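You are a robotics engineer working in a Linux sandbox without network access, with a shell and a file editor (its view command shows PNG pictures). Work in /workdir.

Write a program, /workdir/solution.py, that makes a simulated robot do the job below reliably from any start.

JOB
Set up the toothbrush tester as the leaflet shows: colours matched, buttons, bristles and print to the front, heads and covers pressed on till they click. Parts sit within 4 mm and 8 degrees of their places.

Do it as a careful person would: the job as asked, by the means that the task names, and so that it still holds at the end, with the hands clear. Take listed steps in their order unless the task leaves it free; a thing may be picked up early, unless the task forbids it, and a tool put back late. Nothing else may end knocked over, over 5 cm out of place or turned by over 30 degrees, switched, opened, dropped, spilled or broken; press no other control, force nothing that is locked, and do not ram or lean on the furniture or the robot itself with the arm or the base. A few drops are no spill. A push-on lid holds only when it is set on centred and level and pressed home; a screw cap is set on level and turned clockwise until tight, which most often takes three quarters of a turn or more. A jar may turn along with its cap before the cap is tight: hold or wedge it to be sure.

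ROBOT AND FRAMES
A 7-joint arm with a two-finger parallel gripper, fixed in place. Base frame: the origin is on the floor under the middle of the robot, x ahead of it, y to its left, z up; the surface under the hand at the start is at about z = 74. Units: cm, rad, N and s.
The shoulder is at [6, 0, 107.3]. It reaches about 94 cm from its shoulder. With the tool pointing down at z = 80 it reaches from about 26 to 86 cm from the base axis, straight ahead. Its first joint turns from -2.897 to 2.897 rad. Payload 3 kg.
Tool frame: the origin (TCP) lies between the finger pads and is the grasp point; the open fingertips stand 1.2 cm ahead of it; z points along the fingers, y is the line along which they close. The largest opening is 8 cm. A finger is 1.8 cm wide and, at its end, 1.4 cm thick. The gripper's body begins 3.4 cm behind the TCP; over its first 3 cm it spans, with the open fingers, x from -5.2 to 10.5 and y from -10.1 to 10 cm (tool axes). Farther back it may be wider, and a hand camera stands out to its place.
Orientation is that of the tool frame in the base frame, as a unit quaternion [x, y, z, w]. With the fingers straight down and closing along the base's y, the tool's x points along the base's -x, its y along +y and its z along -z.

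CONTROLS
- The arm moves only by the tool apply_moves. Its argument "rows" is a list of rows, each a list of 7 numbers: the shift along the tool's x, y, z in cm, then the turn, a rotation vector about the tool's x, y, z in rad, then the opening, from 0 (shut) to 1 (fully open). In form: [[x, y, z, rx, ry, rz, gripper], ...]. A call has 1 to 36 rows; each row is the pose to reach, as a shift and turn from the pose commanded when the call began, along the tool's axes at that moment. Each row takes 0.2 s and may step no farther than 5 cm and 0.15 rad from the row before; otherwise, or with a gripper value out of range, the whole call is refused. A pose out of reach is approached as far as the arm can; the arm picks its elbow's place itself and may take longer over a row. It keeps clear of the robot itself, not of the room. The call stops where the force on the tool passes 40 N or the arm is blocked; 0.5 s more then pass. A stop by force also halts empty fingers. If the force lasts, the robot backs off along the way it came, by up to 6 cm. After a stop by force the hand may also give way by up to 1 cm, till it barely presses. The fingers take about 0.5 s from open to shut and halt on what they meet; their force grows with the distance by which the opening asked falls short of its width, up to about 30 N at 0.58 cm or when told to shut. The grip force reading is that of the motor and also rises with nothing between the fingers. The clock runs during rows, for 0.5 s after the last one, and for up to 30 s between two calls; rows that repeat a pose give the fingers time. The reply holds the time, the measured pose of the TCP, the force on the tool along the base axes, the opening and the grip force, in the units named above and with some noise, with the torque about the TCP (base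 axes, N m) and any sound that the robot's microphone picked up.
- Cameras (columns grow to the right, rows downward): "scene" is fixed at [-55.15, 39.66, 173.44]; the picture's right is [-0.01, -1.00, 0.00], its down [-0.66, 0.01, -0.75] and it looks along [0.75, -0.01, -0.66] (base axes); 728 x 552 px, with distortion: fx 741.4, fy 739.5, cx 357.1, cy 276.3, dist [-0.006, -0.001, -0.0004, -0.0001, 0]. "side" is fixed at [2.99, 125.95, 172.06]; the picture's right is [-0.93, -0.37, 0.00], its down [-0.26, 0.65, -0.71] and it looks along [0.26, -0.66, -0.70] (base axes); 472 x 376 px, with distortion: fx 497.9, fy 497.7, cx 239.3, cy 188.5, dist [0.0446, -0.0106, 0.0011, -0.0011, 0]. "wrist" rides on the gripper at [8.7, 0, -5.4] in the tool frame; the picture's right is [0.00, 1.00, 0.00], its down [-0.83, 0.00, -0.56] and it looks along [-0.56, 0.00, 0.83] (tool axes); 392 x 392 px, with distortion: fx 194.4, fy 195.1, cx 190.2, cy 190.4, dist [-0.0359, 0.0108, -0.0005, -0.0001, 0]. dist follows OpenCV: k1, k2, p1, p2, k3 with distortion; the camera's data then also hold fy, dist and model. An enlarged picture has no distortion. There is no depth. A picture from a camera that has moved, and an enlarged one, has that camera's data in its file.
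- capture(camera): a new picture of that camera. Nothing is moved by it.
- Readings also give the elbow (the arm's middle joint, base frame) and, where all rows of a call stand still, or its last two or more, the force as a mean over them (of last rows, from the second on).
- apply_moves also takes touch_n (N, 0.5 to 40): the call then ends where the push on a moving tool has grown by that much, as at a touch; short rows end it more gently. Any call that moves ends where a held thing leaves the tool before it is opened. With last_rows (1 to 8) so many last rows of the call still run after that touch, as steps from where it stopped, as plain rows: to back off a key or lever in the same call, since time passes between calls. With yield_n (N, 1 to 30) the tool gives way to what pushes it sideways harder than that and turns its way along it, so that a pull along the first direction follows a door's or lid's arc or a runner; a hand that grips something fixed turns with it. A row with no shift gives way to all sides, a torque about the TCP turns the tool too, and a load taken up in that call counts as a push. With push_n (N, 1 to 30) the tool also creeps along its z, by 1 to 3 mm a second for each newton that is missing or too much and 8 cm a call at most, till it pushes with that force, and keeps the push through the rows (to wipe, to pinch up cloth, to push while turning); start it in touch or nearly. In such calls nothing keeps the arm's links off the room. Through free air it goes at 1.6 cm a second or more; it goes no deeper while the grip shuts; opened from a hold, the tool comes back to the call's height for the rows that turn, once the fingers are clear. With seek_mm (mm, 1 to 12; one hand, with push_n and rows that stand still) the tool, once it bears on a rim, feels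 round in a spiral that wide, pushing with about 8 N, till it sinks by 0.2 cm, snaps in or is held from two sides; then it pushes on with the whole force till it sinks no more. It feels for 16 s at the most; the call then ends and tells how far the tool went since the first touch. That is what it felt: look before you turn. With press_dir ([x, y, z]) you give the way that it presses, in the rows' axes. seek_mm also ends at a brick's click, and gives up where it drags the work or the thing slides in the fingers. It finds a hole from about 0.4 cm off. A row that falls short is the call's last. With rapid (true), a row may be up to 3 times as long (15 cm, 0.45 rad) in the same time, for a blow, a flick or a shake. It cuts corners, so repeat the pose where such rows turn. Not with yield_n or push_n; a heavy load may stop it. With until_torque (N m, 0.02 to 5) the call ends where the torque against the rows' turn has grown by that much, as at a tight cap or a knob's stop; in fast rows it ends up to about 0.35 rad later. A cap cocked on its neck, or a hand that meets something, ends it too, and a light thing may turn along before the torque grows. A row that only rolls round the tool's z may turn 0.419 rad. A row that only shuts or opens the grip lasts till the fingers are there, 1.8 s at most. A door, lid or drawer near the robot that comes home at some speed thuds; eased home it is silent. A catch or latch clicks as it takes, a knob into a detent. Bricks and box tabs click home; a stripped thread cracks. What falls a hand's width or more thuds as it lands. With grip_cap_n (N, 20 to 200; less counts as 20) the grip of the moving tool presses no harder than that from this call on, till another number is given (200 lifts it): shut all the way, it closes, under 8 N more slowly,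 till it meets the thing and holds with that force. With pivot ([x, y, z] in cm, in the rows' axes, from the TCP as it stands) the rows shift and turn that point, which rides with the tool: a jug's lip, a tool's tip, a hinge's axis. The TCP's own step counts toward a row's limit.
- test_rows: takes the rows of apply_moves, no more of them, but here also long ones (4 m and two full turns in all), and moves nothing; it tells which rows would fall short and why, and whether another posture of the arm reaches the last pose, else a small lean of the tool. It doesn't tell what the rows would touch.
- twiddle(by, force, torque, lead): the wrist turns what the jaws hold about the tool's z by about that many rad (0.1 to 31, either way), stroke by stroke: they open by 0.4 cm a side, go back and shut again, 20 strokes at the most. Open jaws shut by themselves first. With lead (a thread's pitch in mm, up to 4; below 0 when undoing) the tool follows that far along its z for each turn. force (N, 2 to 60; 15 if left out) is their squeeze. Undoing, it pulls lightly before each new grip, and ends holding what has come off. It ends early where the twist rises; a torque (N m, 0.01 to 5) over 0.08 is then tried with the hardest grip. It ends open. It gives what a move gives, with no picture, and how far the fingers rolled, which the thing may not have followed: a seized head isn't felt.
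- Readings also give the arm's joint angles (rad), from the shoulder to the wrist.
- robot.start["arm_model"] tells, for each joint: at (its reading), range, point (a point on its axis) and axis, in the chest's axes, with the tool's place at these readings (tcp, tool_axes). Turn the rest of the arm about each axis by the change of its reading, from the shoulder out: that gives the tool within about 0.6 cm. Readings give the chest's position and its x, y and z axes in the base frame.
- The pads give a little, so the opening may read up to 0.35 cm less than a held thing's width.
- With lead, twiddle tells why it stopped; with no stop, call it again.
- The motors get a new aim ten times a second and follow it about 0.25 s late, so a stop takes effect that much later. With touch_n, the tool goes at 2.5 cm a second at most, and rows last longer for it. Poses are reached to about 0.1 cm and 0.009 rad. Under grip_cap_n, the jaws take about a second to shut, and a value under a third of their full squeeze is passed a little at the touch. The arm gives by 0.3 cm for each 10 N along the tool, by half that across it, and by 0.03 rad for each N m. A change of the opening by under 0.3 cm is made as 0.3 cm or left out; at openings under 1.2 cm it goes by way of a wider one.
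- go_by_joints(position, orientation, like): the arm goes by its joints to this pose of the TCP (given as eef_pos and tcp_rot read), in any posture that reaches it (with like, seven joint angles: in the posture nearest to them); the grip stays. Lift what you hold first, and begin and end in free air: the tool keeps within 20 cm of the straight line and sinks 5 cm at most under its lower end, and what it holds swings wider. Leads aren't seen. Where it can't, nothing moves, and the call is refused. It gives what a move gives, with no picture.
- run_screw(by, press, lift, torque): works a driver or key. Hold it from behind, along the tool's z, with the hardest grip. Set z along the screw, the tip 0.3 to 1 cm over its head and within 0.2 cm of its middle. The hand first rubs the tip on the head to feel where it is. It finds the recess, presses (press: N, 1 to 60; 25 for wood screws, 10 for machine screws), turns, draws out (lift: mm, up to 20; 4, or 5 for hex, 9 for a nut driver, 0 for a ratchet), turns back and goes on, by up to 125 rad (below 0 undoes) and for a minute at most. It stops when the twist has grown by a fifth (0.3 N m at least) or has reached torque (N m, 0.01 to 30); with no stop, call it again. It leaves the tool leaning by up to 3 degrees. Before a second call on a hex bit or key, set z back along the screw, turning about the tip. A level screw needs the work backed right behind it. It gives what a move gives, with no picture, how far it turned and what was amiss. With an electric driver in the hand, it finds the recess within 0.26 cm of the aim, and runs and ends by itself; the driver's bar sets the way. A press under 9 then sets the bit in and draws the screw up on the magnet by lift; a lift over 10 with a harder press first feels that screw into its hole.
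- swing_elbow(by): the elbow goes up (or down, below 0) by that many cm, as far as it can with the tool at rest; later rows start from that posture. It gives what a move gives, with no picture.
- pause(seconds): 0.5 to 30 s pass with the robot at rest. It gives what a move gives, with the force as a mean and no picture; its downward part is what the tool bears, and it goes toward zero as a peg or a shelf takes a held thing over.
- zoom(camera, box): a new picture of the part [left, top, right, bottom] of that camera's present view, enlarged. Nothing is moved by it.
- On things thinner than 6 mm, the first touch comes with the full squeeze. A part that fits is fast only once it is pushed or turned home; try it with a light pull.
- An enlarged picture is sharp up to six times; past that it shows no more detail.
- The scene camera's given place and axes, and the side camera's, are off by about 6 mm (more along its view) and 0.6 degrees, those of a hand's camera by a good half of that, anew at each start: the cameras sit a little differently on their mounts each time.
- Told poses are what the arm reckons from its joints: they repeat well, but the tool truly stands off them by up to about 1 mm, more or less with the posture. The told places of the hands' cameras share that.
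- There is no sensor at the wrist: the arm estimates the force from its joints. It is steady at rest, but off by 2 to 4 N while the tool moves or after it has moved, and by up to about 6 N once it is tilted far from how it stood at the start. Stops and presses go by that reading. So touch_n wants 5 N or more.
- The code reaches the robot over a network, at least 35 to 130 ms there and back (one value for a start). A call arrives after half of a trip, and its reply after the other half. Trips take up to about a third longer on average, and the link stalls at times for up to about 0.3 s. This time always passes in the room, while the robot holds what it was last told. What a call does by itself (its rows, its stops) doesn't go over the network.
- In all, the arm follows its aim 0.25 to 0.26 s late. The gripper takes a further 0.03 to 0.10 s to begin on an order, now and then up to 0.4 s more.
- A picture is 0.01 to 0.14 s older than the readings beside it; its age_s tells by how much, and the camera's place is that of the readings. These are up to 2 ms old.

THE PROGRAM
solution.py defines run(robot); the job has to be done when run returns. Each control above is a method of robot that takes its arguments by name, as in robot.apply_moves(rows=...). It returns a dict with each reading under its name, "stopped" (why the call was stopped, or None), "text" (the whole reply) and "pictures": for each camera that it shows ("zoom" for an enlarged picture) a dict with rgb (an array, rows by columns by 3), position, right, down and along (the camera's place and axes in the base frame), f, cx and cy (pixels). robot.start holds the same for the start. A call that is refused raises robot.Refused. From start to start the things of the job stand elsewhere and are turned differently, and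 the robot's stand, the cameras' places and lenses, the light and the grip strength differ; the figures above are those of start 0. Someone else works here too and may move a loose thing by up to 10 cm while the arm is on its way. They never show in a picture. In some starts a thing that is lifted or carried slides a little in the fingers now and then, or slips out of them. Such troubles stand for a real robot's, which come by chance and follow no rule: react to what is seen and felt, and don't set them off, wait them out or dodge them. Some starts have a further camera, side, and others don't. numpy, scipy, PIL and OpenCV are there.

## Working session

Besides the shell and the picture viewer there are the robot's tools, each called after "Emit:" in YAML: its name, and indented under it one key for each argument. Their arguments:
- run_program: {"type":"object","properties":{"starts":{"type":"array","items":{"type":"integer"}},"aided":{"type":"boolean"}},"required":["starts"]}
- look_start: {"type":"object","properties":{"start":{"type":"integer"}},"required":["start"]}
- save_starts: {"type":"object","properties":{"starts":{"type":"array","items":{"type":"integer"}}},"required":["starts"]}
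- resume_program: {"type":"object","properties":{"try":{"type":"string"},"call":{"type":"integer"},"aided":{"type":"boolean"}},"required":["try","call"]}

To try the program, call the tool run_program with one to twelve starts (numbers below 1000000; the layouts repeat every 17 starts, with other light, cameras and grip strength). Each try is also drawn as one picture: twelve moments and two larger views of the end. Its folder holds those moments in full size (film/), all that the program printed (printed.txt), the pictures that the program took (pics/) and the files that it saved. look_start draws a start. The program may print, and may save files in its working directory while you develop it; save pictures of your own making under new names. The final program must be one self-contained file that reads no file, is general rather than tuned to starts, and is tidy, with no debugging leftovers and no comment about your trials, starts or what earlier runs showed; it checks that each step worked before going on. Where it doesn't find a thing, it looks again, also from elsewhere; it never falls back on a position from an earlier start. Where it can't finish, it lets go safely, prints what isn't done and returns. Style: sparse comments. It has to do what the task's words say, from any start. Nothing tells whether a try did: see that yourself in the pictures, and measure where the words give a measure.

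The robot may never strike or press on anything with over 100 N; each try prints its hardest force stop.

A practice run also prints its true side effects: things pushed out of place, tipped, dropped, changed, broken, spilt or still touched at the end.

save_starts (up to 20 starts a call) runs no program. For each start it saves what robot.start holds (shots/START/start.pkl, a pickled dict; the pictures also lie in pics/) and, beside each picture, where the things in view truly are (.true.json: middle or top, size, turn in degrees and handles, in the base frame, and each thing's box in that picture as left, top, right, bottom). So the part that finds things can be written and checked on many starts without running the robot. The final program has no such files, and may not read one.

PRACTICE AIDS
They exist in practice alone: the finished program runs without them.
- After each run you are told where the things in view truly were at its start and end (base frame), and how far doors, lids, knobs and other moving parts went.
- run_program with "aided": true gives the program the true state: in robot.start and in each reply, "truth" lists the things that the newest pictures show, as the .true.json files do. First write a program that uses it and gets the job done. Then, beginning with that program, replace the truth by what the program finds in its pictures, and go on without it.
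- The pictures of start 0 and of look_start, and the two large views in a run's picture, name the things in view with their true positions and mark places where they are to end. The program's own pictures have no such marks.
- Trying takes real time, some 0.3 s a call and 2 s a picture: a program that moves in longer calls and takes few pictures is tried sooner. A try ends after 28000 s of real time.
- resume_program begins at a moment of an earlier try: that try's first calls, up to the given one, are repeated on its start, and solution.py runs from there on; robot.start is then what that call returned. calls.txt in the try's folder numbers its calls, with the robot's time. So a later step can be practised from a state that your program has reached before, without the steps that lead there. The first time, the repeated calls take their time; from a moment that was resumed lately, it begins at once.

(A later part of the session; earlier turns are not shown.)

```bash
cd /workdir; cat src/1_geo.py src/2_shapes.py src/3_see.py
```

```text
"""Sets up the toothbrush tester as its leaflet shows: cradles, handles, heads, covers, back card.

Lengths are in cm and poses are 4x4 matrices. A thing's origin is the middle of its foot, with z up and its
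front towards -y.
"""
from dataclasses import dataclass, replace
from functools import cache, lru_cache
from itertools import product, takewhile

import cv2
import numpy as np
from scipy import ndimage, optimize
from scipy.spatial import ConvexHull
from scipy.spatial.distance import cdist
from scipy.spatial.transform import Rotation

X, Y, Z = np.eye(3)
TABLE = 74.0
COLOURS = ("teal", "pink", "black")


class Trouble(Exception):
    """A step did not work."""


# ---------------------------------------------------------------- geometry

def pose(p=(0, 0, 0), R=None):
    T = np.eye(4)
    T[:3, 3] = p
    if R is not None:
        T[:3, :3] = R
    return T


def turn(w):
    return cv2.Rodrigues(np.asarray(w, float))[0]


def rotvec(R):
    return Rotation.from_matrix(R[:3, :3]).as_rotvec()


def standing(x, y, z, yaw):
    return pose((x, y, z), turn(yaw * Z))


def shifted(T, d):
    return pose(T[:3, 3] + d, T[:3, :3])


def inverse(T):
    return pose(-T[:3, :3].T @ T[:3, 3], T[:3, :3].T)


def apply(T, points):
    return np.asarray(points, float) @ T[:3, :3].T + T[:3, 3]


def yaw_of(T):
    return np.arctan2(T[1, 0], T[0, 0])


def wrap(a, period=2 * np.pi):
    return (a + period / 2) % period - period / 2


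def norm(v):
    return np.linalg.norm(v, axis=-1)


def unit(v):
    return v / norm(v)


def angle(a, b):
    return np.arccos(np.clip(unit(a) @ unit(b), -1, 1))


def down(yaw, tilt=0.0):
    """Tool axes with the camera's side towards yaw; a positive tilt swings the fingers towards that side."""
    return turn(yaw * Z) @ np.diag([1.0, -1, -1]) @ turn(tilt * Y)


def lean_of(R):
    """How far the fingers lean from straight down, for one set of tool axes or many."""
    return np.arccos(np.clip(-R[..., 2, 2], -1, 1))


def twist_of(R):
    """The yaw that is left of tool axes once their lean is taken out."""
    return np.arctan2(R[..., 1, 0] + R[..., 0, 1], R[..., 0, 0] - R[..., 1, 1])


def swing_of(R):
    axis = np.cross(-Z, R[:3, 2])
    return axis / max(norm(axis), 1e-9) * lean_of(R)


def box(xs, ys, zs):
    return np.array([[x, y, z] for x in xs for y in ys for z in zs], float)


def slab(a, b, z0, z1):
    return box((-a, a), (-b, b), (z0, z1))


def rounded(a, b, r, z, n=5):
    t = np.linspace(0, np.pi / 2, n)
    quarter = np.c_[a - r + r * np.cos(t), b - r + r * np.sin(t), np.full(n, z)]
    return np.vstack([quarter * (i, j, 1) for i in (-1, 1) for j in (-1, 1)])


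def lathe(*rings):
    t = np.linspace(0, 2 * np.pi, 32, endpoint=False)
    return np.vstack([np.c_[r * np.cos(t), r * np.sin(t), np.full(len(t), z)] for z, r in rings])


def disc(z, *rings):
    """Rings (y, radius) about a level axis that runs from front to back at height z."""
    return lathe(*rings)[:, [0, 2, 1]] + z * Z


# ---------------------------------------------------------------- the things

@dataclass
class Shape:
    solids: list            # convex pieces as (vertices, ink); ink None is the thing's own colour
    marks: tuple = ()       # flat marks as (vertices, ink, outward normal)

    def __post_init__(self):
        self.vertices = np.vstack([v for v, _ in self.solids])
        self.skin = np.vstack([skin(v) for v, _ in self.solids])
        self.planes = [np.unique(ConvexHull(v).equations.round(4), axis=0) for v, _ in self.solids]


def skin(vertices, step=0.9):
    """Points all over the surface of a convex piece."""
    points = []
    for a, b, c in vertices[ConvexHull(vertices).simplices]:
        n = int(max(norm(a - b), norm(b - c), norm(c - a)) / step) + 1
        i, j = np.triu_indices(n + 1)
        points.append(a + np.outer(j / n, b - a) + np.outer(i / n, c - b))
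    points = np.vstack(points)
    points = points[np.argsort(-norm(points - vertices.mean(0)))]
    return points[np.unique(np.round(points / (0.6 * step)), axis=0, return_index=True)[1]]


POCKETS = (-7.8, 0.0, 7.8)
SOCKETS = {"handle": (-6.2, 0, 6.2), "head": (-5.5, 0, 5.5)}
ROUND = ("handle", "head")
SHAPES = {
    "plinth": Shape([(slab(12.49, 5.98, 0.3, 3), None)],
                    [(slab(10.05, 0.17, 2.93, 2.93) + (0, 4.6, 0), "black", Z)]
                    + [(slab(2.08, 2.48, 2.96, 2.96) + (u, -1.2, 0), "black", Z) for u in POCKETS]
                    + [(rounded(2.64, 0.76, 0.7, -6)[:, [0, 2, 1]] + (u, 0, 1.64), "white", -Y) for u in POCKETS]),
    "cradle": Shape([(np.vstack([rounded(2.0 - cut, 2.4 - cut, 0.22 - cut, z) for cut, z in
                                 ((0.1, 0), (0, 0.17), (0, 2.02), (0.09, 2.13), (0.2, 2.2))]), None),
                     (np.vstack([slab(0.5, 0.3, 2.2, 3.1), slab(0.4, 0.2, 3.1, 3.2)]), None)]),
    "handle": Shape([(lathe((0, 1.3), (0.2, 1.35), (6.7, 1.35), (12.4, 1.145), (13.0, 0.79)), None),
                     (lathe((13.0, 0.19), (14.66, 0.19), (14.8, 0.1)), "steel")],
                    [(disc(9.5, (-1.26, 0.52)), "white", -Y)]
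                    + [(disc(z, (-1.37, 0.135)), "white", -Y) for z in (5.78, 6.58, 7.38)]),
    "head": Shape([(lathe((0, 0.72), (1.14, 0.72), (1.99, 0.66), (3.59, 0.4)), None),
                   (lathe((3.59, 0.4), (5.9, 0.28)), None),
                   (disc(6.3, (0.3, 0.61), (-0.3, 0.61)), None),
                   (disc(6.3, (-0.3, 0.56), (-0.89, 0.56)), "bristle")],
                  [(disc(6.3, (-0.91, 0.31)), "sky", -Y)]),
    "cover": Shape([(np.vstack([rounded(half, half, r, z) for half, r, z in
                                ((0.95, 0.46, 0), (0.95, 0.46, 1.75), (0.86, 0.39, 1.95), (0.65, 0.28, 2.1))]), None)],
                   [(box((-0.4, 0.4), (-0.95,), (z - 0.075, z + 0.075)) @ side.T, "black", side @ -Y)
                    for side in (turn(k * np.pi / 2 * Z) for k in range(4)) for z in (0.8, 1.3)]
                   + [(slab(0.665, 0.665, 0.11, 0.11), "black", -Z)]),
    "card": Shape([(slab(10, 0.15, 0, 14), None)]),
    "handle holder": Shape([(slab(9.5, 3, 0, 3.4), None)]),
    "head holder": Shape([(slab(8.5, 2.5, 0, 1.2), None)]
                         + [(lathe((1.2, 0.18), (2.6, 0.18)) + u * X, "steel") for u in SOCKETS["head"]]),
    "poster holder": Shape([(slab(11.25, 3, 0, 2.6), None)]),
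    "leaflet": Shape([(np.array([[x, y, z] for x in (-21, 21) for y, z in ((0, 0), (0.4, 0), (14.1, 26.5), (14.5, 26.3))]),
                       None)]),
}


def finger_pieces(opening):
    """The fingers' outline in the tool frame."""
    h = opening / 2
    pad = box((-0.95, 0.95), (h - 0.05, h + 1.45), (-1.1, 1.25))
    shank = np.vstack([box((-1.0, 1.0), (h + 0.5, h + 1.6), (-0.2,)), box((-1.3, 1.3), (h + 0.6, h + 2.9), (-3.6,))])
    return [piece * (1, side, 1) for piece in (pad, shank) for side in (-1, 1)]


@dataclass(eq=False)
class Thing:
    kind: str
    ink: str
    T: np.ndarray = None
    base: "Thing" = None    # what it belongs on
    seat: tuple = None      # its place there
    done: bool = False
    clicked: bool = False
    fallen: bool = False    # it may lie any way up
    faced: bool = True      # it is known which side is its front
    lost: np.ndarray = None     # its pose when it slipped out of the hand
    refuted: tuple = ()     # places where a close look did not find it
    shunned: tuple = ()     # grasps that came to nothing
    tries: int = 0
    shape: Shape = None

    def __post_init__(self):
        self.shape = self.shape or SHAPES[self.kind]

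    @property
    def name(self):
        return f"{self.ink} {self.kind}" if self.ink in COLOURS else self.kind

    def points(self, T=None):
        return apply(self.T if T is None else T, self.shape.vertices)

    def middle(self, T=None):
        points = self.points(T)
        return (points.min(0) + points.max(0)) / 2

    @property
    def size(self):
        return np.ptp(self.shape.vertices, axis=0).max()

    def resting(self, R):
        """The pose with these axes in which the thing touches the table at the origin."""
        return pose((0, 0, TABLE - (self.shape.vertices @ R[2]).min()), R)

    def mishaps(self, hold):
        return sum(norm(rotvec(inverse(hold) @ T)) < 0.2 for T in self.shunned)

    def pieces(self):
        return [apply(self.T, vertices) for vertices, _ in self.shape.solids]

    def hides(self, eye, points):
        """Which of the points lie behind this thing, seen from the eye."""
        eye, points = apply(inverse(self.T), eye), apply(inverse(self.T), points)
        hidden = np.zeros(len(points), bool)
        for planes in self.shape.planes:
            start, end = planes[:, :3] @ eye + planes[:, 3] - 0.12, points @ planes[:, :3].T + planes[:, 3] - 0.12
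            t = start / np.where(abs(start - end) < 1e-9, 1e-9, start - end)
            enter, leave = np.where(start > 0, t, 0).max(1), np.where((start <= 0) & (end > 0), t, 1).min(1)
            hidden |= (enter < leave) & ~((start > 0) & (end > 0)).any(1)
        return hidden

# ---------------------------------------------------------------- pictures

CAMERA = pose((8.67, 0, -5.34), turn(-0.5971 * Y) @ turn(np.pi / 2 * Z))
INKS = {
    "teal": (-1, 0.8, 0.2), "pink": (1, -1, 0), "blue": (-0.5, -0.5, 1), "sky": (-1, 0, 1),
    "black": (-0.33, -0.33, -0.33), "grey": (-0.33, -0.33, -0.33), "white": (0.4, 0.4, 0.2),
}


class View:
    """A picture, with its camera's pose and what of the hand is in the way."""

    def __init__(self, picture, camera, blinds=()):
        self.rgb = np.asarray(picture["rgb"])[..., :3].astype(np.float32)
        self.smooth = cv2.GaussianBlur(self.rgb, (0, 0), 0.9)
        self.f, self.centre = picture["f"], np.array([picture["cx"], picture["cy"]])
        self.camera = camera
        self.size = np.array(self.rgb.shape[1::-1])
        self.blind = self.draw(blinds, grow=2 + int(self.f / 150))

    def project(self, points):
        q = (points - self.camera[:3, 3]) @ self.camera[:3, :3]
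        return self.centre + self.f * q[..., :2] / np.maximum(q[..., 2:], 0.3)

    def on_level(self, pixels, z):
        pixels = np.asarray(pixels, float)
        rays = np.concatenate([(pixels - self.centre) / self.f, np.ones_like(pixels[..., :1])], -1) @ self.camera[:3, :3].T
        return self.camera[:3, 3] + rays * (z - self.camera[2, 3]) / np.minimum(rays[..., 2:], -1e-3)

    def draw(self, pieces, grow=0):
        mask = np.zeros(self.rgb.shape[:2], np.uint8)
        for piece in pieces:
            corners = np.clip(self.project(piece), -1e4, 1e4) * 16
            cv2.fillConvexPoly(mask, cv2.convexHull(corners.astype(np.int32)), 1, shift=4)
        if grow:
            mask = cv2.dilate(mask, cv2.getStructuringElement(cv2.MORPH_ELLIPSE, (2 * grow + 1,) * 2))
        return mask > 0

    def sample(self, pixels, image=None):
        pixels = np.asarray(pixels, np.float32).reshape(-1, *np.shape(pixels)[-2:])
        return cv2.remap(self.smooth if image is None else image, pixels, None, cv2.INTER_CUBIC,
                         borderMode=cv2.BORDER_REPLICATE)

    def shows(self, pixels, border=3):
        inside = ((pixels >= border) & (pixels < self.size - border)).all(-1)
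        col, row = np.clip(pixels, 0, self.size - 1).astype(int).T
        return inside & ~self.blind[row, col]

    def scale(self, point):
        return self.f / ((point - self.camera[:3, 3]) @ self.camera[:3, 2])


def rim(view, vertices, T, step):
    """Points along the outline of a convex piece, their outward normals in the picture, and that outline."""
    pixels = view.project(apply(T, vertices))
    a = cv2.convexHull(pixels.astype(np.float32), returnPoints=False)[:, 0]
    b = np.roll(a, -1)
    run = pixels[b] - pixels[a]
    length = np.maximum(norm(run), 1e-6)
    normals = np.c_[run[:, 1], -run[:, 0]] / length[:, None]
    normals *= np.sign(((pixels[a] - pixels[a].mean(0)) * normals).sum())
    n = int(np.clip(length.sum() / step, 8, 400))
    # A board that is seen edge-on shows its place only by its two ends, so these count for more.
    edge_on = len(vertices) == 8 and cv2.contourArea(pixels[a].astype(np.float32)) < 0.02 * length.sum() ** 2
    tips = edge_on & (length > 2) & (length < 0.04 * length.sum())
    length = np.where(tips, 0.2 * length.sum(), length)
    ends = np.cumsum(length)
    along = (np.arange(n) + 0.5) * ends[-1] / n
    k = np.searchsorted(ends, along)
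    t = 1 - (ends[k] - along) / length[k]
    t = np.where(tips[k], 0.35 + 0.3 * t, t)[:, None]
    return vertices[a[k]] * (1 - t) + vertices[b[k]] * t, normals[k], (pixels[a], normals)


def outline(view, thing, T, others=(), step=5):
    """The edges of a thing that the view should show, as (points in the thing's frame, normals, ink)."""
    rims = [rim(view, vertices, T, step) for vertices, _ in thing.shape.solids]
    edges = []
    for i, ((points, normals, _), (_, ink)) in enumerate(zip(rims, thing.shape.solids)):
        pixels = view.project(apply(T, points))
        keep = view.shows(pixels)
        for j, (_, _, (corners, sides)) in enumerate(rims):
            if j != i:
                keep &= ((pixels + 1.5 * normals) @ sides.T - (corners * sides).sum(1)).max(1) > 0.5
        edges.append((points[keep], normals[keep], ink or thing.ink))
    for vertices, ink, normal in thing.shape.marks:
        if angle(T[:3, :3] @ normal, view.camera[:3, 3] - apply(T, vertices.mean(0))) < 1.25:
            points, normals, _ = rim(view, vertices, T, step * 0.6)
            keep = view.shows(view.project(apply(T, points)))
            edges.append((points[keep], normals[keep], ink))
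    for other in others:
        seen = [~other.hides(view.camera[:3, 3], apply(T, points)) for points, _, _ in edges]
        edges = [(points[keep], normals[keep], ink) for (points, normals, ink), keep in zip(edges, seen)]
    return [edge for edge in edges if len(edge[0])]


def in_front(view, thing, T, others):
    """Those of the other things that may hide some of this one."""
    pixels = view.project(thing.points(T))
    low, high = pixels.min(0) - 15, pixels.max(0) + 15
    spans = [(other, view.project(other.points())) for other in others if other is not thing]
    return [other for other, span in spans if (span.max(0) > low).all() and (span.min(0) < high).all()]


def find_edges(view, pixels, normals, ink, reach):
    """Searches along each normal for the edge of a patch of that ink; gives its offset and how clear it is."""
    offsets = np.arange(-np.ceil(reach) - 3, np.ceil(reach) + 3.1, 0.5)
    spots = pixels[:, None] + normals[:, None] * offsets[:, None]
    side = 1.3 * normals[:, None, ::-1] * (1, -1)
    profile = (view.sample(spots) + view.sample(spots + side) + view.sample(spots - side)) / 3
    slope = np.gradient(profile, axis=1) * 2
    steep = norm(slope) / np.sqrt(3)
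    fall = np.maximum(-slope @ np.array(INKS.get(ink, (0, 0, 0))), 0.35 * steep)
    level = profile.mean(2) + 15
    score = np.sqrt(fall / level) * np.exp(-0.5 * (offsets / (0.8 * reach + 0.5)) ** 2)
    score[:, :6] = score[:, -6:] = 0
    rows = np.arange(len(pixels))[:, None]
    near = score.argmax(1)[:, None].clip(4, len(offsets) - 5) + np.arange(-3, 4)
    best = near[rows, steep[rows, near].argmax(1)[:, None]]
    a, b, c = (steep[rows, best + k][:, 0] for k in (-1, 0, 1))
    offset = offsets[best[:, 0]] + 0.5 * np.clip(0.5 * (a - c) / np.minimum(a - 2 * b + c, -1e-6), -1, 1)
    clear = np.clip((fall / level)[rows, near].max(1) / 0.012 - 0.5, 0, 1) * (b >= np.maximum(a, c))
    return offset, clear


def matches(view, thing, T, reach, others=()):
    """Pairs the thing's outline with edges in the picture: points, normals, found pixels and weights."""
    found = []
    for points, normals, ink in outline(view, thing, T, others):
        pixels = view.project(apply(T, points))
        offset, clear = find_edges(view, pixels, normals, ink, reach)
        found.append((points, normals, pixels + normals * offset[:, None], clear))
    if not found:
        return np.zeros((0, 3)), np.zeros((0, 2)), np.zeros((0, 2)), np.zeros(0)
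    return tuple(np.concatenate(part) for part in zip(*found))


@dataclass
class Fit:
    T: np.ndarray
    met: int        # points of the outline that lie on an edge in the pictures
    missed: int

    @property
    def share(self):
        return self.met / max(self.met + self.missed, 25)


def fit(views, thing, T, slack, reach, others=(), frame=None):
    """Fits the thing's outline to the views, from pose T. slack is how far it may be off along and about the
    axes of frame (by default the room's axes at its middle), and reach how far its edges may be."""
    frame = pose(thing.middle(T)) if frame is None else frame
    local = inverse(frame) @ T
    scales = [max(view.scale(thing.middle(T)), 0) for view in views]
    prior = 1 / np.append(np.maximum(slack, 1e-5), 0.2 + 0.01 * min(scales)) ** 2
    screens = [in_front(view, thing, T, others) for view in views]
    x = np.zeros(7)
    for share in (1, 1, 0.6, 0.35, 0.2, 0.1, 0, 0):
        spans = [np.clip(share * reach * scale, 2 + 0.03 * scale, 70) for scale in scales]
        pairs = [matches(view, thing, T, span, screen) for view, span, screen in zip(views, spans, screens)]
        for _ in range(4):
            H, g, met = np.diag(prior), -prior * x, []
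            for view, span, scale, (points, normals, found, clear) in zip(views, spans, scales, pairs):
                world = apply(T, points)
                pixels = view.project(world)
                miss = ((found - pixels) * normals).sum(1) - x[6]
                depth = (world - view.camera[:3, 3]) @ view.camera[:3, 2]
                pull = np.c_[view.f * normals, -((pixels - view.centre) * normals).sum(1)] / depth[:, None]
                pull = pull @ view.camera[:3, :3].T @ frame[:3, :3]
                J = np.c_[pull, np.cross(apply(inverse(frame), world) - x[:3], pull), np.ones(len(miss))]
                weight = 0.25 * clear / (1 + (miss / (0.35 * span)) ** 2) ** 2 / max(1, 0.2 * span) ** 2
                H += J.T @ (J * weight[:, None])
                g += J.T @ (miss * weight)
                met.append((clear > 0.3) & (abs(miss) < 1.0 + 0.012 * scale))
            x += np.linalg.solve(H, g)
            T = frame @ pose(x[:3], turn(x[3:6])) @ local
    met = np.concatenate(met)
    return Fit(T, int(met.sum()), int((~met).sum()))


def fit_held(view, part, tool, grip, opening, others, far=False):
    """Fits a part between the fingers; it counts as having slid only if that agrees clearly better."""
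    fingers = Thing("fingers", "grey", tool, shape=Shape([(piece, None) for piece in finger_pieces(opening)]))
    settings = dict(others=[*others, fingers], frame=tool)
    if part.kind == "card":
        return fit([view], part, tool @ grip, (0.1, 0.05, 0.1, 0.01, 0.005, 0.01), 0.3, **settings)
    roll = 0.03 if part.kind in ROUND else 0.005
    still = fit([view], part, tool @ grip, (0.04, 0.04, 0.04, 0.005, 0.005, roll), 0.1, **settings)
    slides, slack = [(0, 0, 0)], (0.4, 0.05, 0.4, 0.01, 0.1, 3 * roll)
    if far:
        slides = product(np.linspace(-0.6, 0.6, 7), np.arange(-0.7, 3.6, 0.7), [0])
    elif part.kind == "head" and still.share < 0.92:
        slides = product((0, -0.15, 0.15), np.arange(-0.4, 1.1, 0.2), (0, -0.25, 0.25, -0.5, 0.5))
    elif still.share < 0.85:
        slides = product((0, -0.2, 0.2), (0, 0.5, 1.0), (0, -0.25, 0.25) if part.kind in ROUND else [0])
    starts = [shifted(tool @ pose(R=turn(swing * Y)) @ grip, -drop * Z) @ standing(0, 0, 0, spin)
              for swing, drop, spin in slides]
    slid = best_fit([view], part, starts, slack, 0.4, **settings)
    return fit([view], part, slid.T, slack, 0.15, **settings) if slid.share > still.share + 0.05 else still


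def best_fit(views, thing, starts, *settings, **options):
    fits = [fit(views, thing, T, *settings, **options) for T in starts]
    return max(fits, key=lambda found: (thing.points(found.T)[:, 2].min() > TABLE - 0.4, found.met - found.missed))
```

```bash
cd /workdir; cat src/4_find.py src/5_arm.py src/6_eye.py
```

```text
# ---------------------------------------------------------------- finding things

# Bounds of brightness, log(red / green) and log(blue / green), all relative to the table.
TONES = {
    "teal": ((0.15, 1.4), (-9, -0.45), (-0.1, 0.32)),
    "pink": ((0.35, 2.0), (0.22, 9), (0.05, 0.4)),
    "blue": ((0.15, 1.0), (-9, 0.0), (0.36, 9)),
    "sky": ((0.6, 2.0), (-0.7, -0.09), (0.08, 0.45)),
    "white": ((1.2, 9), (-0.11, 0.09), (-0.07, 0.16)),
    "black": ((-9, 0.43), (-0.3, 0.2), (-0.03, 0.3)),
    "grey": ((0.15, 0.7), (-0.22, 0.12), (0.04, 0.28)),
    "table": ((0.62, 1.35), (-0.12, 0.12), (-0.1, 0.11)),
}


@lru_cache(200)
def ink_map(view, ink, local=False):
    """How well each pixel agrees with an ink, from 0 to 1."""
    colour = view.smooth / np.median(view.smooth[~view.blind], 0)
    log, bright = np.log(colour + 0.03), colour.mean(2)
    if local:
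        around = cv2.medianBlur(np.clip(bright[::4, ::4] * 100, 0, 255).astype(np.uint8), 15)
        bright = bright / np.clip(cv2.resize(around, view.size) / 100, 0.92, 1.25)
    tones = bright, log[..., 0] - log[..., 1], log[..., 2] - log[..., 1]
    return np.prod([np.clip(np.minimum(tone - low, high - tone) / soft + 0.5, 0, 1)
                    for tone, (low, high), soft in zip(tones, TONES[ink], (0.16, 0.1, 0.08))], 0)


def probes(thing, rest):
    """Points that show the thing's ink from above, and points just round it, for a thing at that pose."""
    if thing.kind in ("leaflet", "card"):
        half, low, high, lean = (21, 1, 26.5, 0.53) if thing.kind == "leaflet" else (10, 5, 14, 0)
        board = rest @ pose(R=np.c_[X, Y, Z + lean * Y])
        across, up = np.linspace(1 - half, half - 1, 8), np.linspace(low, high - 1, 5)
        around = box((-half - 2, half + 2), (0,), up), box(across[::2], (0,), (-2, high + 2))
        return apply(board, box(across, (0,), up)), apply(board, np.vstack(around))
    body = thing.shape.solids[0][0] if thing.kind == "cradle" else np.vstack([v for v, ink in thing.shape.solids if not ink])
    middle, half = (body.max(0) + body.min(0)) / 2, np.ptp(body, axis=0) / 2
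    counts = np.clip(half + 0.25, 1, 6).astype(int)
    steps = [np.linspace(-1, 1, n) * max(0.55 * h, h - 0.9) * (n > 1) for h, n in zip(half, counts)]
    inner, body = apply(rest, box(*steps) + middle), apply(rest, body)
    top = body[:, 2].max()
    inner[:, 2] += (top - inner[:, 2]) * (0.6 if top < TABLE + 4 else 0.15)
    corners = cv2.boxPoints(cv2.minAreaRect(body[:, :2].astype(np.float32)))
    outer = []
    for a, b in zip(corners, np.roll(corners, 1, 0)):
        away = unit((a + b) / 2 - corners.mean(0)) * (0.8 + 0.3 * min(top - TABLE, 3))
        outer += [(*(a + t * (b - a) + away), inner[:, 2].mean()) for t in (0.15, 0.5, 0.85)]
    return inner, np.array(outer)


def patch(centre, radius, step):
    span = np.arange(-radius, radius + 0.01, step)
    return box(centre[0] + span, centre[1] + span, (0,))


def search(views, thing, rests, spots, others):
    """Tries the thing at all spots, resting in each of the given ways; gives the best pose and its score."""
    known = [(other, piece) for other in others for piece in other.pieces()]
    alike = [piece for other, piece in known if other.kind == "leaflet" or other.ink == thing.ink
             or (thing.ink == "black" and other.ink == "grey" and other.kind != thing.kind + " holder")]
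    inks, rings = [], []
    for view in views:
        ink = ring = np.where(view.draw(alike, grow=3), 0.15, ink_map(view, thing.ink, thing.kind == "cradle"))
        if thing.kind in ("cradle", "cover"):
            ring = np.maximum(ink, (1 - ink_map(view, "table")) * ~view.draw([piece for _, piece in known], grow=3))
        inks.append(np.dstack([ink * ~view.blind, ~view.blind]).astype(np.float32))
        rings.append(np.dstack([ring * ~view.blind, ~view.blind]).astype(np.float32))

    def inked(places, points, images):
        total = 0
        for view, image in zip(views, images):
            pixels = view.project(places[:, None] + points).astype(np.float32)
            total += np.vstack([cv2.remap(image, part, None, cv2.INTER_LINEAR).mean(1)
                                for part in np.array_split(pixels, len(pixels) // 30000 + 1)])
        return total[:, 0] / (total[:, 1] + 0.2 * (min(len(views), 5) - total[:, 1]).clip(0))

    level = probes(thing, rests[0])[0].mean(0) * Z
    spots = spots[inked(spots, level[None], [cv2.dilate(image, np.ones((13, 13))) for image in inks]) > 0.3]
    for refuted in thing.refuted:
        spots = spots[norm(spots[:, :2] - refuted[:2]) > 1.5]
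    best = None, 0.0
    for rest in rests if len(spots) else ():
        inner, outer = probes(thing, rest)
        places = spots - inner.mean(0) * (1, 1, 0)
        score = inked(places, inner, inks) - inked(places, outer, rings)
        if score.max() > best[1]:
            ties = places[(score > score.max() - 0.03) & (norm(places - places[score.argmax()]) < 3)]
            best = shifted(rest, ties.mean(0)), score.max()
    return best


# ---------------------------------------------------------------- what stands where

STORED = {"handle": 0.6, "head": 1.2, "card": 0.4}      # height of a part's foot in its holder
STAND = 30                                              # radius of the robot's stand
FLAT = (1.5, 1.5, 0, 0, 0, 0.2)
TIPS = {                                                # turns from upright in which a fallen part may rest
    "cradle": [0 * X, 1.57 * X, 1.57 * Y, 2.7 * X, 2.6 * Y],
    "handle": [tip * X for tip in (0, 1.57, 1.3, 1.85, 0.9)],
    "head": [tip * X for tip in (0, 1.57, 1.3, 1.85)],
    "cover": [0 * X, 1.57 * X, np.pi * X],
    "card": [tip * X for tip in (0, 1.57, -1.57, 1.3, -1.3, 0.6, -0.6)],
}


def likenesses(thing, T):
    """The turns of a thing about its own axis that look much alike."""
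    count, period = {"cradle": (2, np.pi), "cover": (2, np.pi / 2), "handle": (16, 2 * np.pi),
                     "head": (8, 2 * np.pi)}.get(thing.kind, (1, 0))
    return [T @ standing(0, 0, 0, k * period / count) for k in range(count)]


def shows_button(views, handle, T):
    """Whether one of the views shows the handle's white button where that pose has it."""
    for view in views:
        if angle(-T[:3, 1], view.camera[:3, 3] - apply(T, 9.5 * Z)) < 1.25:
            button, body = view.sample(view.project(apply(T, [(0, -1.26, 9.5), (0, -1.26, 10.8)])))[0, :, 1]
            if button > 1.3 * body:
                return True
    return False


class Table:
    """The things of the job, and where they were last seen."""

    def __init__(self):
        self.plinth, self.leaflet = Thing("plinth", "blue"), Thing("leaflet", "white")
        self.holders = {kind: Thing(name + " holder", "grey")
                        for kind, name in (("handle", "handle"), ("head", "head"), ("card", "poster"))}
        self.parts = [Thing("cradle", "white") for _ in POCKETS]
        self.parts += [Thing(kind, ink) for kind in ("handle", "head", "cover") for ink in COLOURS]
        self.parts.append(Thing("card", "sky"))
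        self.views = []
        self.edge = None        # a pose on the table's front edge, with y inwards

    def known(self, *but):
        things = self.plinth, self.leaflet, *self.holders.values(), *self.parts
        return [thing for thing in things if thing.T is not None and thing not in but]

    def ground(self, spots, inset=0.0):
        """The height over the table of the plinth or holder that is under each spot."""
        heights = np.zeros(len(spots))
        for stand in self.known(self.leaflet, *self.parts):
            top = stand.shape.solids[0][0].max(0)
            heights[(abs(apply(inverse(stand.T), spots))[:, :2] < top[:2] - inset).all(1)] = top[2]
        return heights

    def seek(self, views, thing, centre, radius):
        """Looks for an upright thing round a centre; notes its pose if it is there."""
        large = np.ptp(thing.shape.vertices[:, 0]) > 10
        count = 22 if large else 8 if thing.kind == "cradle" else 1
        yaws = np.arctan2(centre[1], centre[0]) - np.pi / 2 + wrap(np.arange(count) * np.pi / count, np.pi)
        rests = [standing(0, 0, TABLE + STORED.get(thing.kind, 0), yaw) for yaw in yaws]
        T, score = search(views, thing, rests, patch(centre, radius, 1.0 if large else 0.45), self.known(thing))
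        thing.T = None
        if score > (0.6 if thing.kind == "cover" else 0.33):
            starts = [T] if thing.kind in ROUND else likenesses(thing, T)
            slack = FLAT[:5] + (0 if thing.kind in ROUND else 0.2,)
            found = best_fit(views, thing, starts, slack, 3 if large else 0.7, self.known())
            thing.T = found.T if found.share > 0.45 else None if large else T
        return thing.T is not None

    def seek_stored(self, views, part):
        """Looks for a part in the sockets of its holder."""
        holder = self.holders[part.kind]
        if holder.T is None:
            return False
        sockets = apply(holder.T, box(SOCKETS[part.kind], (0,), (0,))) * (1, 1, 0)
        rest = pose((0, 0, TABLE + STORED[part.kind]), holder.T[:3, :3])
        T, score = search(views, part, [rest], np.vstack([patch(s, 0.3, 0.15) for s in sockets]), self.known(part))
        part.T = shifted(rest, sockets[norm(sockets - T[:3, 3]).argmin()]) if score > 0.2 else None
        return part.T is not None

    def guesses(self, views, part, spots):
        """For each way that a fallen part may rest, the pose that its colour suggests; the likeliest first."""
        found, heights = [], self.ground(spots)
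        in_holder = part.kind in self.holders
        spots = np.vstack([spots[in_holder | (self.ground(spots, 1.5) == 0)], (spots + np.outer(heights, Z))[heights > 0]])
        for tip in TIPS[part.kind]:
            rests = [part.resting(turn(yaw * Z) @ turn(tip)) for yaw in np.arange(24) * np.pi / 12]
            found.append(search(views, part, rests, spots, self.known(part)))
        return [T for T, score in sorted(found, key=lambda guess: -guess[1]) if score > 0.3]

    def settle(self, views, part):
        """Measures the whole pose of a fallen part in close views; tells whether it is there."""
        starts, pivot = [part.T], pose(part.shape.vertices.mean(0))
        for T in self.guesses(views, part, patch(part.middle(), 3, 0.3)):
            if part.kind in ROUND:
                ends = [T] if T[2, 2] > 0.9 else [T, T @ pivot @ pose(R=turn(np.pi * Y)) @ inverse(pivot)]
                starts += [end @ standing(0, 0, 0, k * np.pi / 2) for end in ends for k in range(4)]
            else:
                middle = pose(part.middle(T))
                yaws = np.arange(12) * np.pi / 6 if part.kind != "card" else (0, np.pi)
                starts += [middle @ standing(0, 0, 0, yaw) @ inverse(middle) @ T for yaw in yaws]
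        settings = (1, 1, 0.5, 0.1, 0.1, 0.3), 0.6 + 0.06 * part.size, self.known()
        found = best_fit(views, part, starts, *settings)
        if found.share < 0.9:
            centred = [shifted(T, (part.middle(found.T) - part.middle(T)) * (1, 1, 0)) for T in starts]
            found = best_fit(views, part, [found.T] + centred, *settings)
        # A cradle's outline is the same either way up, but its peg cannot be sunk in what it rests on.
        peg = apply(found.T, [3.2 * Z])
        if part.kind == "cradle" and peg[0, 2] < TABLE + self.ground(peg)[0] - 0.4:
            found.T = found.T @ pose(2.2 * Z, turn(np.pi * X))
        found = best_fit(views, part, likenesses(part, found.T), (0.5, 0.5, 0.5, 0.2, 0.2, 0.2), 0.4, self.known())
        if found.share > 0.55:
            part.T, part.faced = found.T, part.kind != "handle" or shows_button(views, part, found.T)
        return found.share > 0.55

    def tell_front(self, views, card):
        """Turns the card's pose to agree with its print, which has a dark band at the foot. Its back is plain."""
        view = max(views, key=lambda view: abs(unit(apply(inverse(card.T), view.camera[:3, 3]))[1]))
        reds = []
        for z in (3.0, 7.0, 11.0):
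            points = apply(card.T, box(np.arange(-9, 9.1, 0.5), (0,), (z,)))
            free = ~np.any([other.hides(view.camera[:3, 3], points) for other in self.known(card)], 0)
            reds.append(np.median(view.sample(view.project(points[free if free.any() else ~free]))[..., 0]))
        foot, top = np.array(reds)[::2] < 0.6 * reds[1]
        if (foot or top) != (apply(inverse(card.T), view.camera[:3, 3])[1] < 0):
            card.T = card.T @ standing(0, 0, 0, np.pi)
        swung_round = card.lost is not None and abs(card.T[2, 2]) < 0.3 and card.T[:3, 0] @ card.lost[:3, 0] < 0
        if not foot and (top or swung_round):
            card.T = card.T @ pose(14 * Z, turn(np.pi * Y))

    def take_stock(self, views, held=None):
        """Finds the leaflet, the holders and the loose parts; gives the parts that it could not find."""
        self.views, centre = views, self.plinth.T[:3, 3]
        loose = [part for part in self.parts if not (part.done or part.clicked or part is held)]
        for part in loose:
            part.T = None
        self.follow(views, self.leaflet, centre, 60)
        for kind in ("card", "handle", "head", "cradle", "cover"):
            parts = sorted((part for part in loose if part.kind == kind and not part.fallen),
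                           key=lambda part: part.ink != "pink")
            holder = self.holders.get(kind)
            if holder and parts and self.seek(views, parts[0], centre, 65):
                self.follow(views, holder, parts[0].T[:3, 3], 8)
            elif holder and holder.T is not None:
                self.follow(views, holder, holder.T[:3, 3], 14)
            for part in parts:
                if kind not in ROUND or not self.seek_stored(views, part):
                    self.seek(views, part, centre, 65)
        for part in loose:
            if part.fallen:
                part.T = next(iter(self.guesses(views, part, patch(centre, 65, 0.6))), None)
        return [part for part in loose if part.T is None]

    def follow(self, views, thing, centre, radius):
        """Looks for a large thing unless it is seen where it was. It keeps its pose if it is not found."""
        before = thing.T
        if before is None or fit(views, thing, before, (0.2, 0.2, 0, 0, 0, 0.01), 0.3, self.known()).share < 0.6:
            if not self.seek(views, thing, centre, radius):
                thing.T = before

    def bare(self, points):
        """Whether the last wide pictures show the bare table at all these points."""
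        seen = np.zeros(len(points))
        for view in self.views:
            pixels = view.project(points)
            seen = np.maximum(seen, view.sample(pixels, ink_map(view, "table"))[0] * view.shows(pixels))
        return seen > 0.6

    def bears(self, part, T):
        """Whether the table reaches under the whole of the part, were it at T."""
        points = part.points(T)
        corners = cv2.boxPoints(cv2.minAreaRect(points[:, :2].astype(np.float32)))
        return self.bare(np.c_[corners, np.full(4, TABLE)]).all()

    def find_edge(self):
        """Finds the table's front edge, as the clearest long step in colour before the plinth."""
        depths, clearest = np.arange(-45, -8, 0.2), 0.03
        for yaw in np.linspace(-0.2, 0.2, 81):
            frame, steps = self.plinth.T @ standing(0, 0, 0, yaw), []
            for view in self.views:
                pixels = view.project(apply(frame, box(np.arange(-45, 46, 3), depths, (0,))))
                colours = np.log(view.sample(pixels)[0].clip(0) + 5).reshape(-1, len(depths), 3)
                seen = view.shows(pixels).reshape(-1, len(depths))
                steps.append(np.ma.array(norm(colours[:, 2:] - colours[:, :-2]), mask=~(seen[:, 2:] & seen[:, :-2])))
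            steps = np.ma.vstack(steps)
            clear = np.where(steps.count(0) > 30, np.ma.median(steps, 0).filled(0), 0)
            if clear.max() > clearest:
                clearest, self.edge = clear.max(), frame @ pose(depths[clear.argmax() + 1] * Y)

    def gap(self, points):
        """How far a set of points keeps over the table, or else beyond its edge and the robot's stand."""
        over = points[..., 2].min(-1) - TABLE
        if self.edge is None:
            return over
        return np.maximum(over, np.minimum(-apply(inverse(self.edge), points)[..., 1], norm(points[..., :2]) - STAND).min(-1))

    def read_labels(self, view):
        """Gives each part its place, by the colours of the labels on the plinth's front."""
        spots = [view.project(apply(self.plinth.T, box(u + np.linspace(-1.5, 1.5, 7), (-6,), (1.3, 1.5, 1.7))))
                 for u in POCKETS]
        labels = np.log([np.median(view.sample(pixels)[0], 0) + 3 for pixels in spots])
        redness = labels[:, 0] - labels[:, 1]
        teal, black, pink = np.argsort(redness)
        if min(redness[pink] - redness[black], redness[black] - redness[teal]) < 0.2:
            return False
        for k, pocket in enumerate((teal, pink, black)):
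            cradle, handle, head, cover = self.parts[k:12:3]
            cradle.base, cradle.seat = self.plinth, (POCKETS[pocket], -1.2, 2.3)
            handle.base, handle.seat = cradle, (0, 0, 2.2)
            head.base, head.seat = handle, (0, 0, 13.0)
            cover.base, cover.seat = head, (0, -0.3, 5.1)
        self.parts[-1].base, self.parts[-1].seat = self.plinth, (0, 4.6, 1.2)
        return True

# ---------------------------------------------------------------- the arm

# Places from the wrist's centre, along the sixth axis and towards the elbow, and the arm's radius there.
LIMBS = np.array([(0, 0, 5), (4, 0, 5.3), (8, 0, 5.3), (9, 7, 3.5), (8.5, 13, 3.5), (5, 18, 5), (0, 22, 6), (0, 30, 7)])


class Arm:
    """Moves the tool, keeps track of where it is and was told to be, and models the arm's reach."""

    def __init__(self, robot):
        self.robot = robot
        self.sounds = []
        self.read(robot.start)
        self.aim = self.at.copy()
        self.width = min(self.opening, 8.0)
        model = robot.start["arm_model"]
        chest = pose(robot.start["chest position"], np.array(robot.start["chest axes"]).T)
        self.zero, self.limits = np.array(model["at"]), np.array(model["range"])
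        self.pivots = apply(chest, model["point"])
        self.axes = np.array([unit(chest[:3, :3] @ axis) for axis in model["axis"]])
        self.tool = chest @ pose(model["tcp"], Rotation.from_matrix(np.array(model["tool_axes"]).T).as_matrix())

    def read(self, reply):
        self.at = pose(reply["eef_pos"], Rotation.from_quat(reply["tcp_rot"]).as_matrix())
        self.joints = np.array(reply["joint angles"])
        self.opening, self.force = reply["opening"], np.array(reply["force"])
        if reply.get("heard"):
            self.sounds.append(str(reply["heard"]))
        return reply.get("stopped")

    def chain(self, q):
        T, pivots, axes = np.eye(4), np.empty((7, 3)), np.empty((7, 3))
        for i in range(7):
            pivots[i], axes[i] = apply(T, self.pivots[i]), T[:3, :3] @ self.axes[i]
            R = turn(self.axes[i] * (q[i] - self.zero[i]))
            T = T @ pose(self.pivots[i] - R @ self.pivots[i], R)
        return T @ self.tool, pivots, axes

    def limbs(self, q):
        """Balls that fill the wrist and the forearm, as their centres and radii."""
        _, pivots, axes = self.chain(q)
        back = axes[4] * np.sign(axes[4] @ (pivots[3] - pivots[5]))
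        return pivots[5] + LIMBS[:, :2] @ np.array([axes[5], back]), LIMBS[:, 2]

    def bearing(self, T):
        d = T[..., :3, 3] - self.pivots[0]
        return np.arctan2(d[..., 1], d[..., 0])

    def roll(self, T, near=None):
        """What the last joint would read at this pose, were the fingers to point straight down."""
        near = self.limits[6].mean() if near is None else near
        return near + wrap(self.bearing(T) + np.pi - twist_of(T) - near)

    def solve(self, T):
        """Joint angles, elbow up, that reach the pose with some room to spare; None if there are none."""
        q = np.array([self.bearing(T), 0.3, 0, 1.9, 0, 0.9, self.roll(T)])
        low, high = self.limits[:, 0] + 0.08, self.limits[:, 1] - 0.08
        low[3], high[3] = 0.56, self.limits[3, 1] - 0.02
        middle = self.limits[6].mean()
        for _ in range(40):
            tool, pivots, axes = self.chain(q)
            error = np.r_[(T[:3, 3] - tool[:3, 3]) / 40, cv2.Rodrigues(T[:3, :3] @ tool[:3, :3].T)[0][:, 0]]
            if norm(error) < 2e-3:
                return q if low[6] < q[6] < high[6] else None
            J = np.vstack([np.cross(axes, tool[:3, 3] - pivots).T / 40, axes.T]) * (1, 1, 0, 1, 1, 1, 1)
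            step = J.T @ np.linalg.solve(J @ J.T + 1e-3 * np.eye(6), error)
            q = q + step / max(1, norm(step) / 0.5)
            q = np.r_[np.clip(q, low, high)[:6], middle + wrap(q[6] - middle)]
        return None

    def line(self, A, B, step=4.0, ease=False):
        """Poses from A to B; the tool turns the way round that the last joint allows."""
        swing_a, yaw_a, swing_b, yaw_b = swing_of(A), twist_of(A), swing_of(B), twist_of(B)
        spin, sweep = wrap(yaw_b - yaw_a), self.bearing(B) - self.bearing(A)
        if abs(spin - sweep) > 0.4:
            first, last = (self.roll(T, None if q is None else q[6]) for T, q in ((A, self.solve(A)), (B, self.solve(B))))
            spin = sweep - last + first
        rows = max(norm(B[:3, 3] - A[:3, 3]) / step, (abs(spin) + norm(swing_b - swing_a)) / 0.13)
        n = max(1, int(np.ceil(rows * (1.3 if ease else 1))))
        ts = np.arange(1, n + 1) / n
        if ease:
            ts = ts - 0.28 * np.sin(2 * np.pi * ts) / (2 * np.pi)
        return [pose(A[:3, 3] + t * (B[:3, 3] - A[:3, 3]),
                     turn(swing_a + t * (swing_b - swing_a)) @ down(yaw_a + t * spin)) for t in ts]

    def follow(self, poses, **options):
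        """Runs the tool through the poses; tells whether it got through without a stop."""
        for i in range(0, len(poses), 36):
            steps = [inverse(self.aim) @ T for T in poses[i:i + 36]]
            turns = [rotvec(step) for step in steps]
            for k in range(1, len(turns)):
                if norm(turns[k] - turns[k - 1]) > 3:
                    turns[k] = turns[k] - 2 * np.pi * unit(turns[k])
            rows = [[*map(float, step[:3, 3]), *map(float, w), self.width / 8] for step, w in zip(steps, turns)]
            stopped = self.read(self.robot.apply_moves(rows=rows, **options))
            self.aim = pose(poses[i:i + 36][-1][:3, 3], turn(rotvec(poses[i:i + 36][-1])))
            if stopped:
                same_axes = norm(rotvec(inverse(self.at) @ self.aim)) < 0.015 and "measured" not in stopped
                self.aim = pose(self.at[:3, 3], (self.aim if same_axes else self.at)[:3, :3])
                return False
        return True

    def through(self, stations, step=3.6):
        """Free moves along straight lines, to rest at the last station."""
        poses = [self.aim]
        for T in stations:
            poses += self.line(poses[-1], T, step, ease=True)
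        arrived = self.follow(poses[1:] + poses[-1:])
        off = inverse(self.at) @ self.aim
        if norm(off[:3, 3]) > 0.35 or norm(rotvec(off)) > 0.02:
            self.aim = self.at.copy()
        off = inverse(self.at) @ stations[-1]
        return arrived and norm(off[:3, 3]) < 0.8 and norm(rotvec(off)) < 0.04

    def by_joints(self, T, like):
        stopped = self.read(self.robot.go_by_joints(position=T[:3, 3].tolist(), like=like.tolist(),
                                                    orientation=Rotation.from_matrix(T[:3, :3]).as_quat().tolist()))
        self.aim = self.at.copy() if stopped else T
        return not stopped

    def raise_elbow(self):
        """Brings the elbow, which drifts as the tool travels, back up to where the model has it."""
        start, goal = self.joints, self.solve(self.aim)
        if goal is None or abs(goal - start)[6] > 2:
            return True
        count = int(abs(goal - start).max() / 0.4 + 0.7)
        try:
            return all(self.by_joints(self.aim, start + (goal - start) * (k + 1) / count) for k in range(count))
        except self.robot.Refused:
            return True

    def shift(self, d, step=1.0, **options):
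        return self.follow(self.line(self.aim, shifted(self.aim, d), step) + [shifted(self.aim, d)], **options)

    def trim(self, T, step=0.8, **options):
        """A short move that takes the measured pose, rather than the commanded one, to T."""
        target = pose(self.aim[:3, 3] + T[:3, 3] - self.at[:3, 3], T[:3, :3] @ self.at[:3, :3].T @ self.aim[:3, :3])
        return self.follow(self.line(self.aim, target, step) + [target], **options)

    def press(self, poses, **options):
        """Runs the tool through the poses while it finds its own height by pressing down."""
        self.follow(poses, press_dir=[float(v) for v in -self.aim[2, :3]], **options)
        self.aim = pose(self.at[:3, 3], self.aim[:3, :3])

    def jaws(self, width, rows=3, **options):
        self.width = float(np.clip(width, 0, 8))
        self.follow([self.aim] * rows, **options)


class Eye:
    """The wrist camera."""

    def __init__(self, arm):
        self.arm = arm
        self.mount = CAMERA.copy()
        self.lens = arm.robot.capture(camera="wrist")["pictures"]["wrist"]

    def zoom(self, frame, held=False):
        picture = self.arm.robot.zoom(camera="wrist", box=[int(v) for v in frame])["pictures"]["zoom"]
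        axes = np.stack([picture["right"], picture["down"], picture["along"]], 1)
        tool = pose(self.arm.at[:3, 3], Rotation.from_matrix(axes @ CAMERA[:3, :3].T).as_matrix())
        hand = [box((-3, 2.0), (-10, 10), (-5, -3.4))] + ([] if held else finger_pieces(self.arm.opening))
        view = View(picture, tool @ self.mount, [apply(tool, piece) for piece in hand])
        view.tool = tool
        return view

    def wide(self, load=()):
        view = self.zoom((0, 0, *self.lens["rgb"].shape[1::-1]))
        view.blind |= view.draw(load, grow=6)
        return view

    def shoot(self, points, margin=0.5, held=False):
        """An enlarged picture that just takes in these points."""
        q = apply(inverse(self.arm.at @ self.mount), points)
        depth = np.maximum(q[:, 2:], 1)
        pixels = self.lens["f"] * q[:, :2] / depth + (self.lens["cx"], self.lens["cy"])
        size = np.array(self.lens["rgb"].shape[1::-1])
        low, high = np.clip(pixels.min(0), 0, size), np.clip(pixels.max(0), 0, size)
        half = np.clip((high - low).max() / 2 + 3 + margin * self.lens["f"] / depth.mean(), size.max() / 12, size.min() / 2)
        middle = np.clip((low + high) / 2, half, size - half)
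        return self.zoom((*(middle - half), *(middle + half)), held)

    def station(self, target, yaw, elevation, distance):
        """The tool pose from which the camera sees the target a little above the fingers."""
        R = down(yaw, elevation - 1.13)
        sight = np.array([np.cos(yaw) * np.cos(elevation), np.sin(yaw) * np.cos(elevation), np.sin(elevation)])
        return pose(target + distance * sight - R @ CAMERA[:3, 3], R)

    def calibrate(self, views, plinth):
        """Finds how the camera really sits on the hand, and the plinth's pose, from views of the plinth's top."""
        start = plinth.T

        def place(x):
            for view in views:
                view.camera = view.tool @ CAMERA @ pose(x[:3], turn(x[3:6]))
            return start @ standing(*x[6:10])

        def misses(x):
            T = place(x)
            edges = [(((found - view.project(apply(T, points))) * normals).sum(1) - x[10]) * clear
                     for view, (points, normals, found, clear) in zip(views, pairs)]
            return np.concatenate(edges + [x[:3] / 0.5, x[3:6] / 0.01, x[10:] / 0.3])

        x = np.zeros(11)
        for reach in (20, 14, 9, 5, 3, 2):
            pairs = [matches(view, plinth, place(x), reach) for view in views]
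            result = optimize.least_squares(misses, x, loss="cauchy", f_scale=reach / 4,
                                            x_scale=[1] * 3 + [0.03] * 3 + [1] * 3 + [0.05, 10])
            x = result.x
        plinth.T = place(x)
        self.mount = CAMERA @ pose(x[:3], turn(x[3:6]))
        return np.median(abs(result.fun[result.fun != 0]))
```

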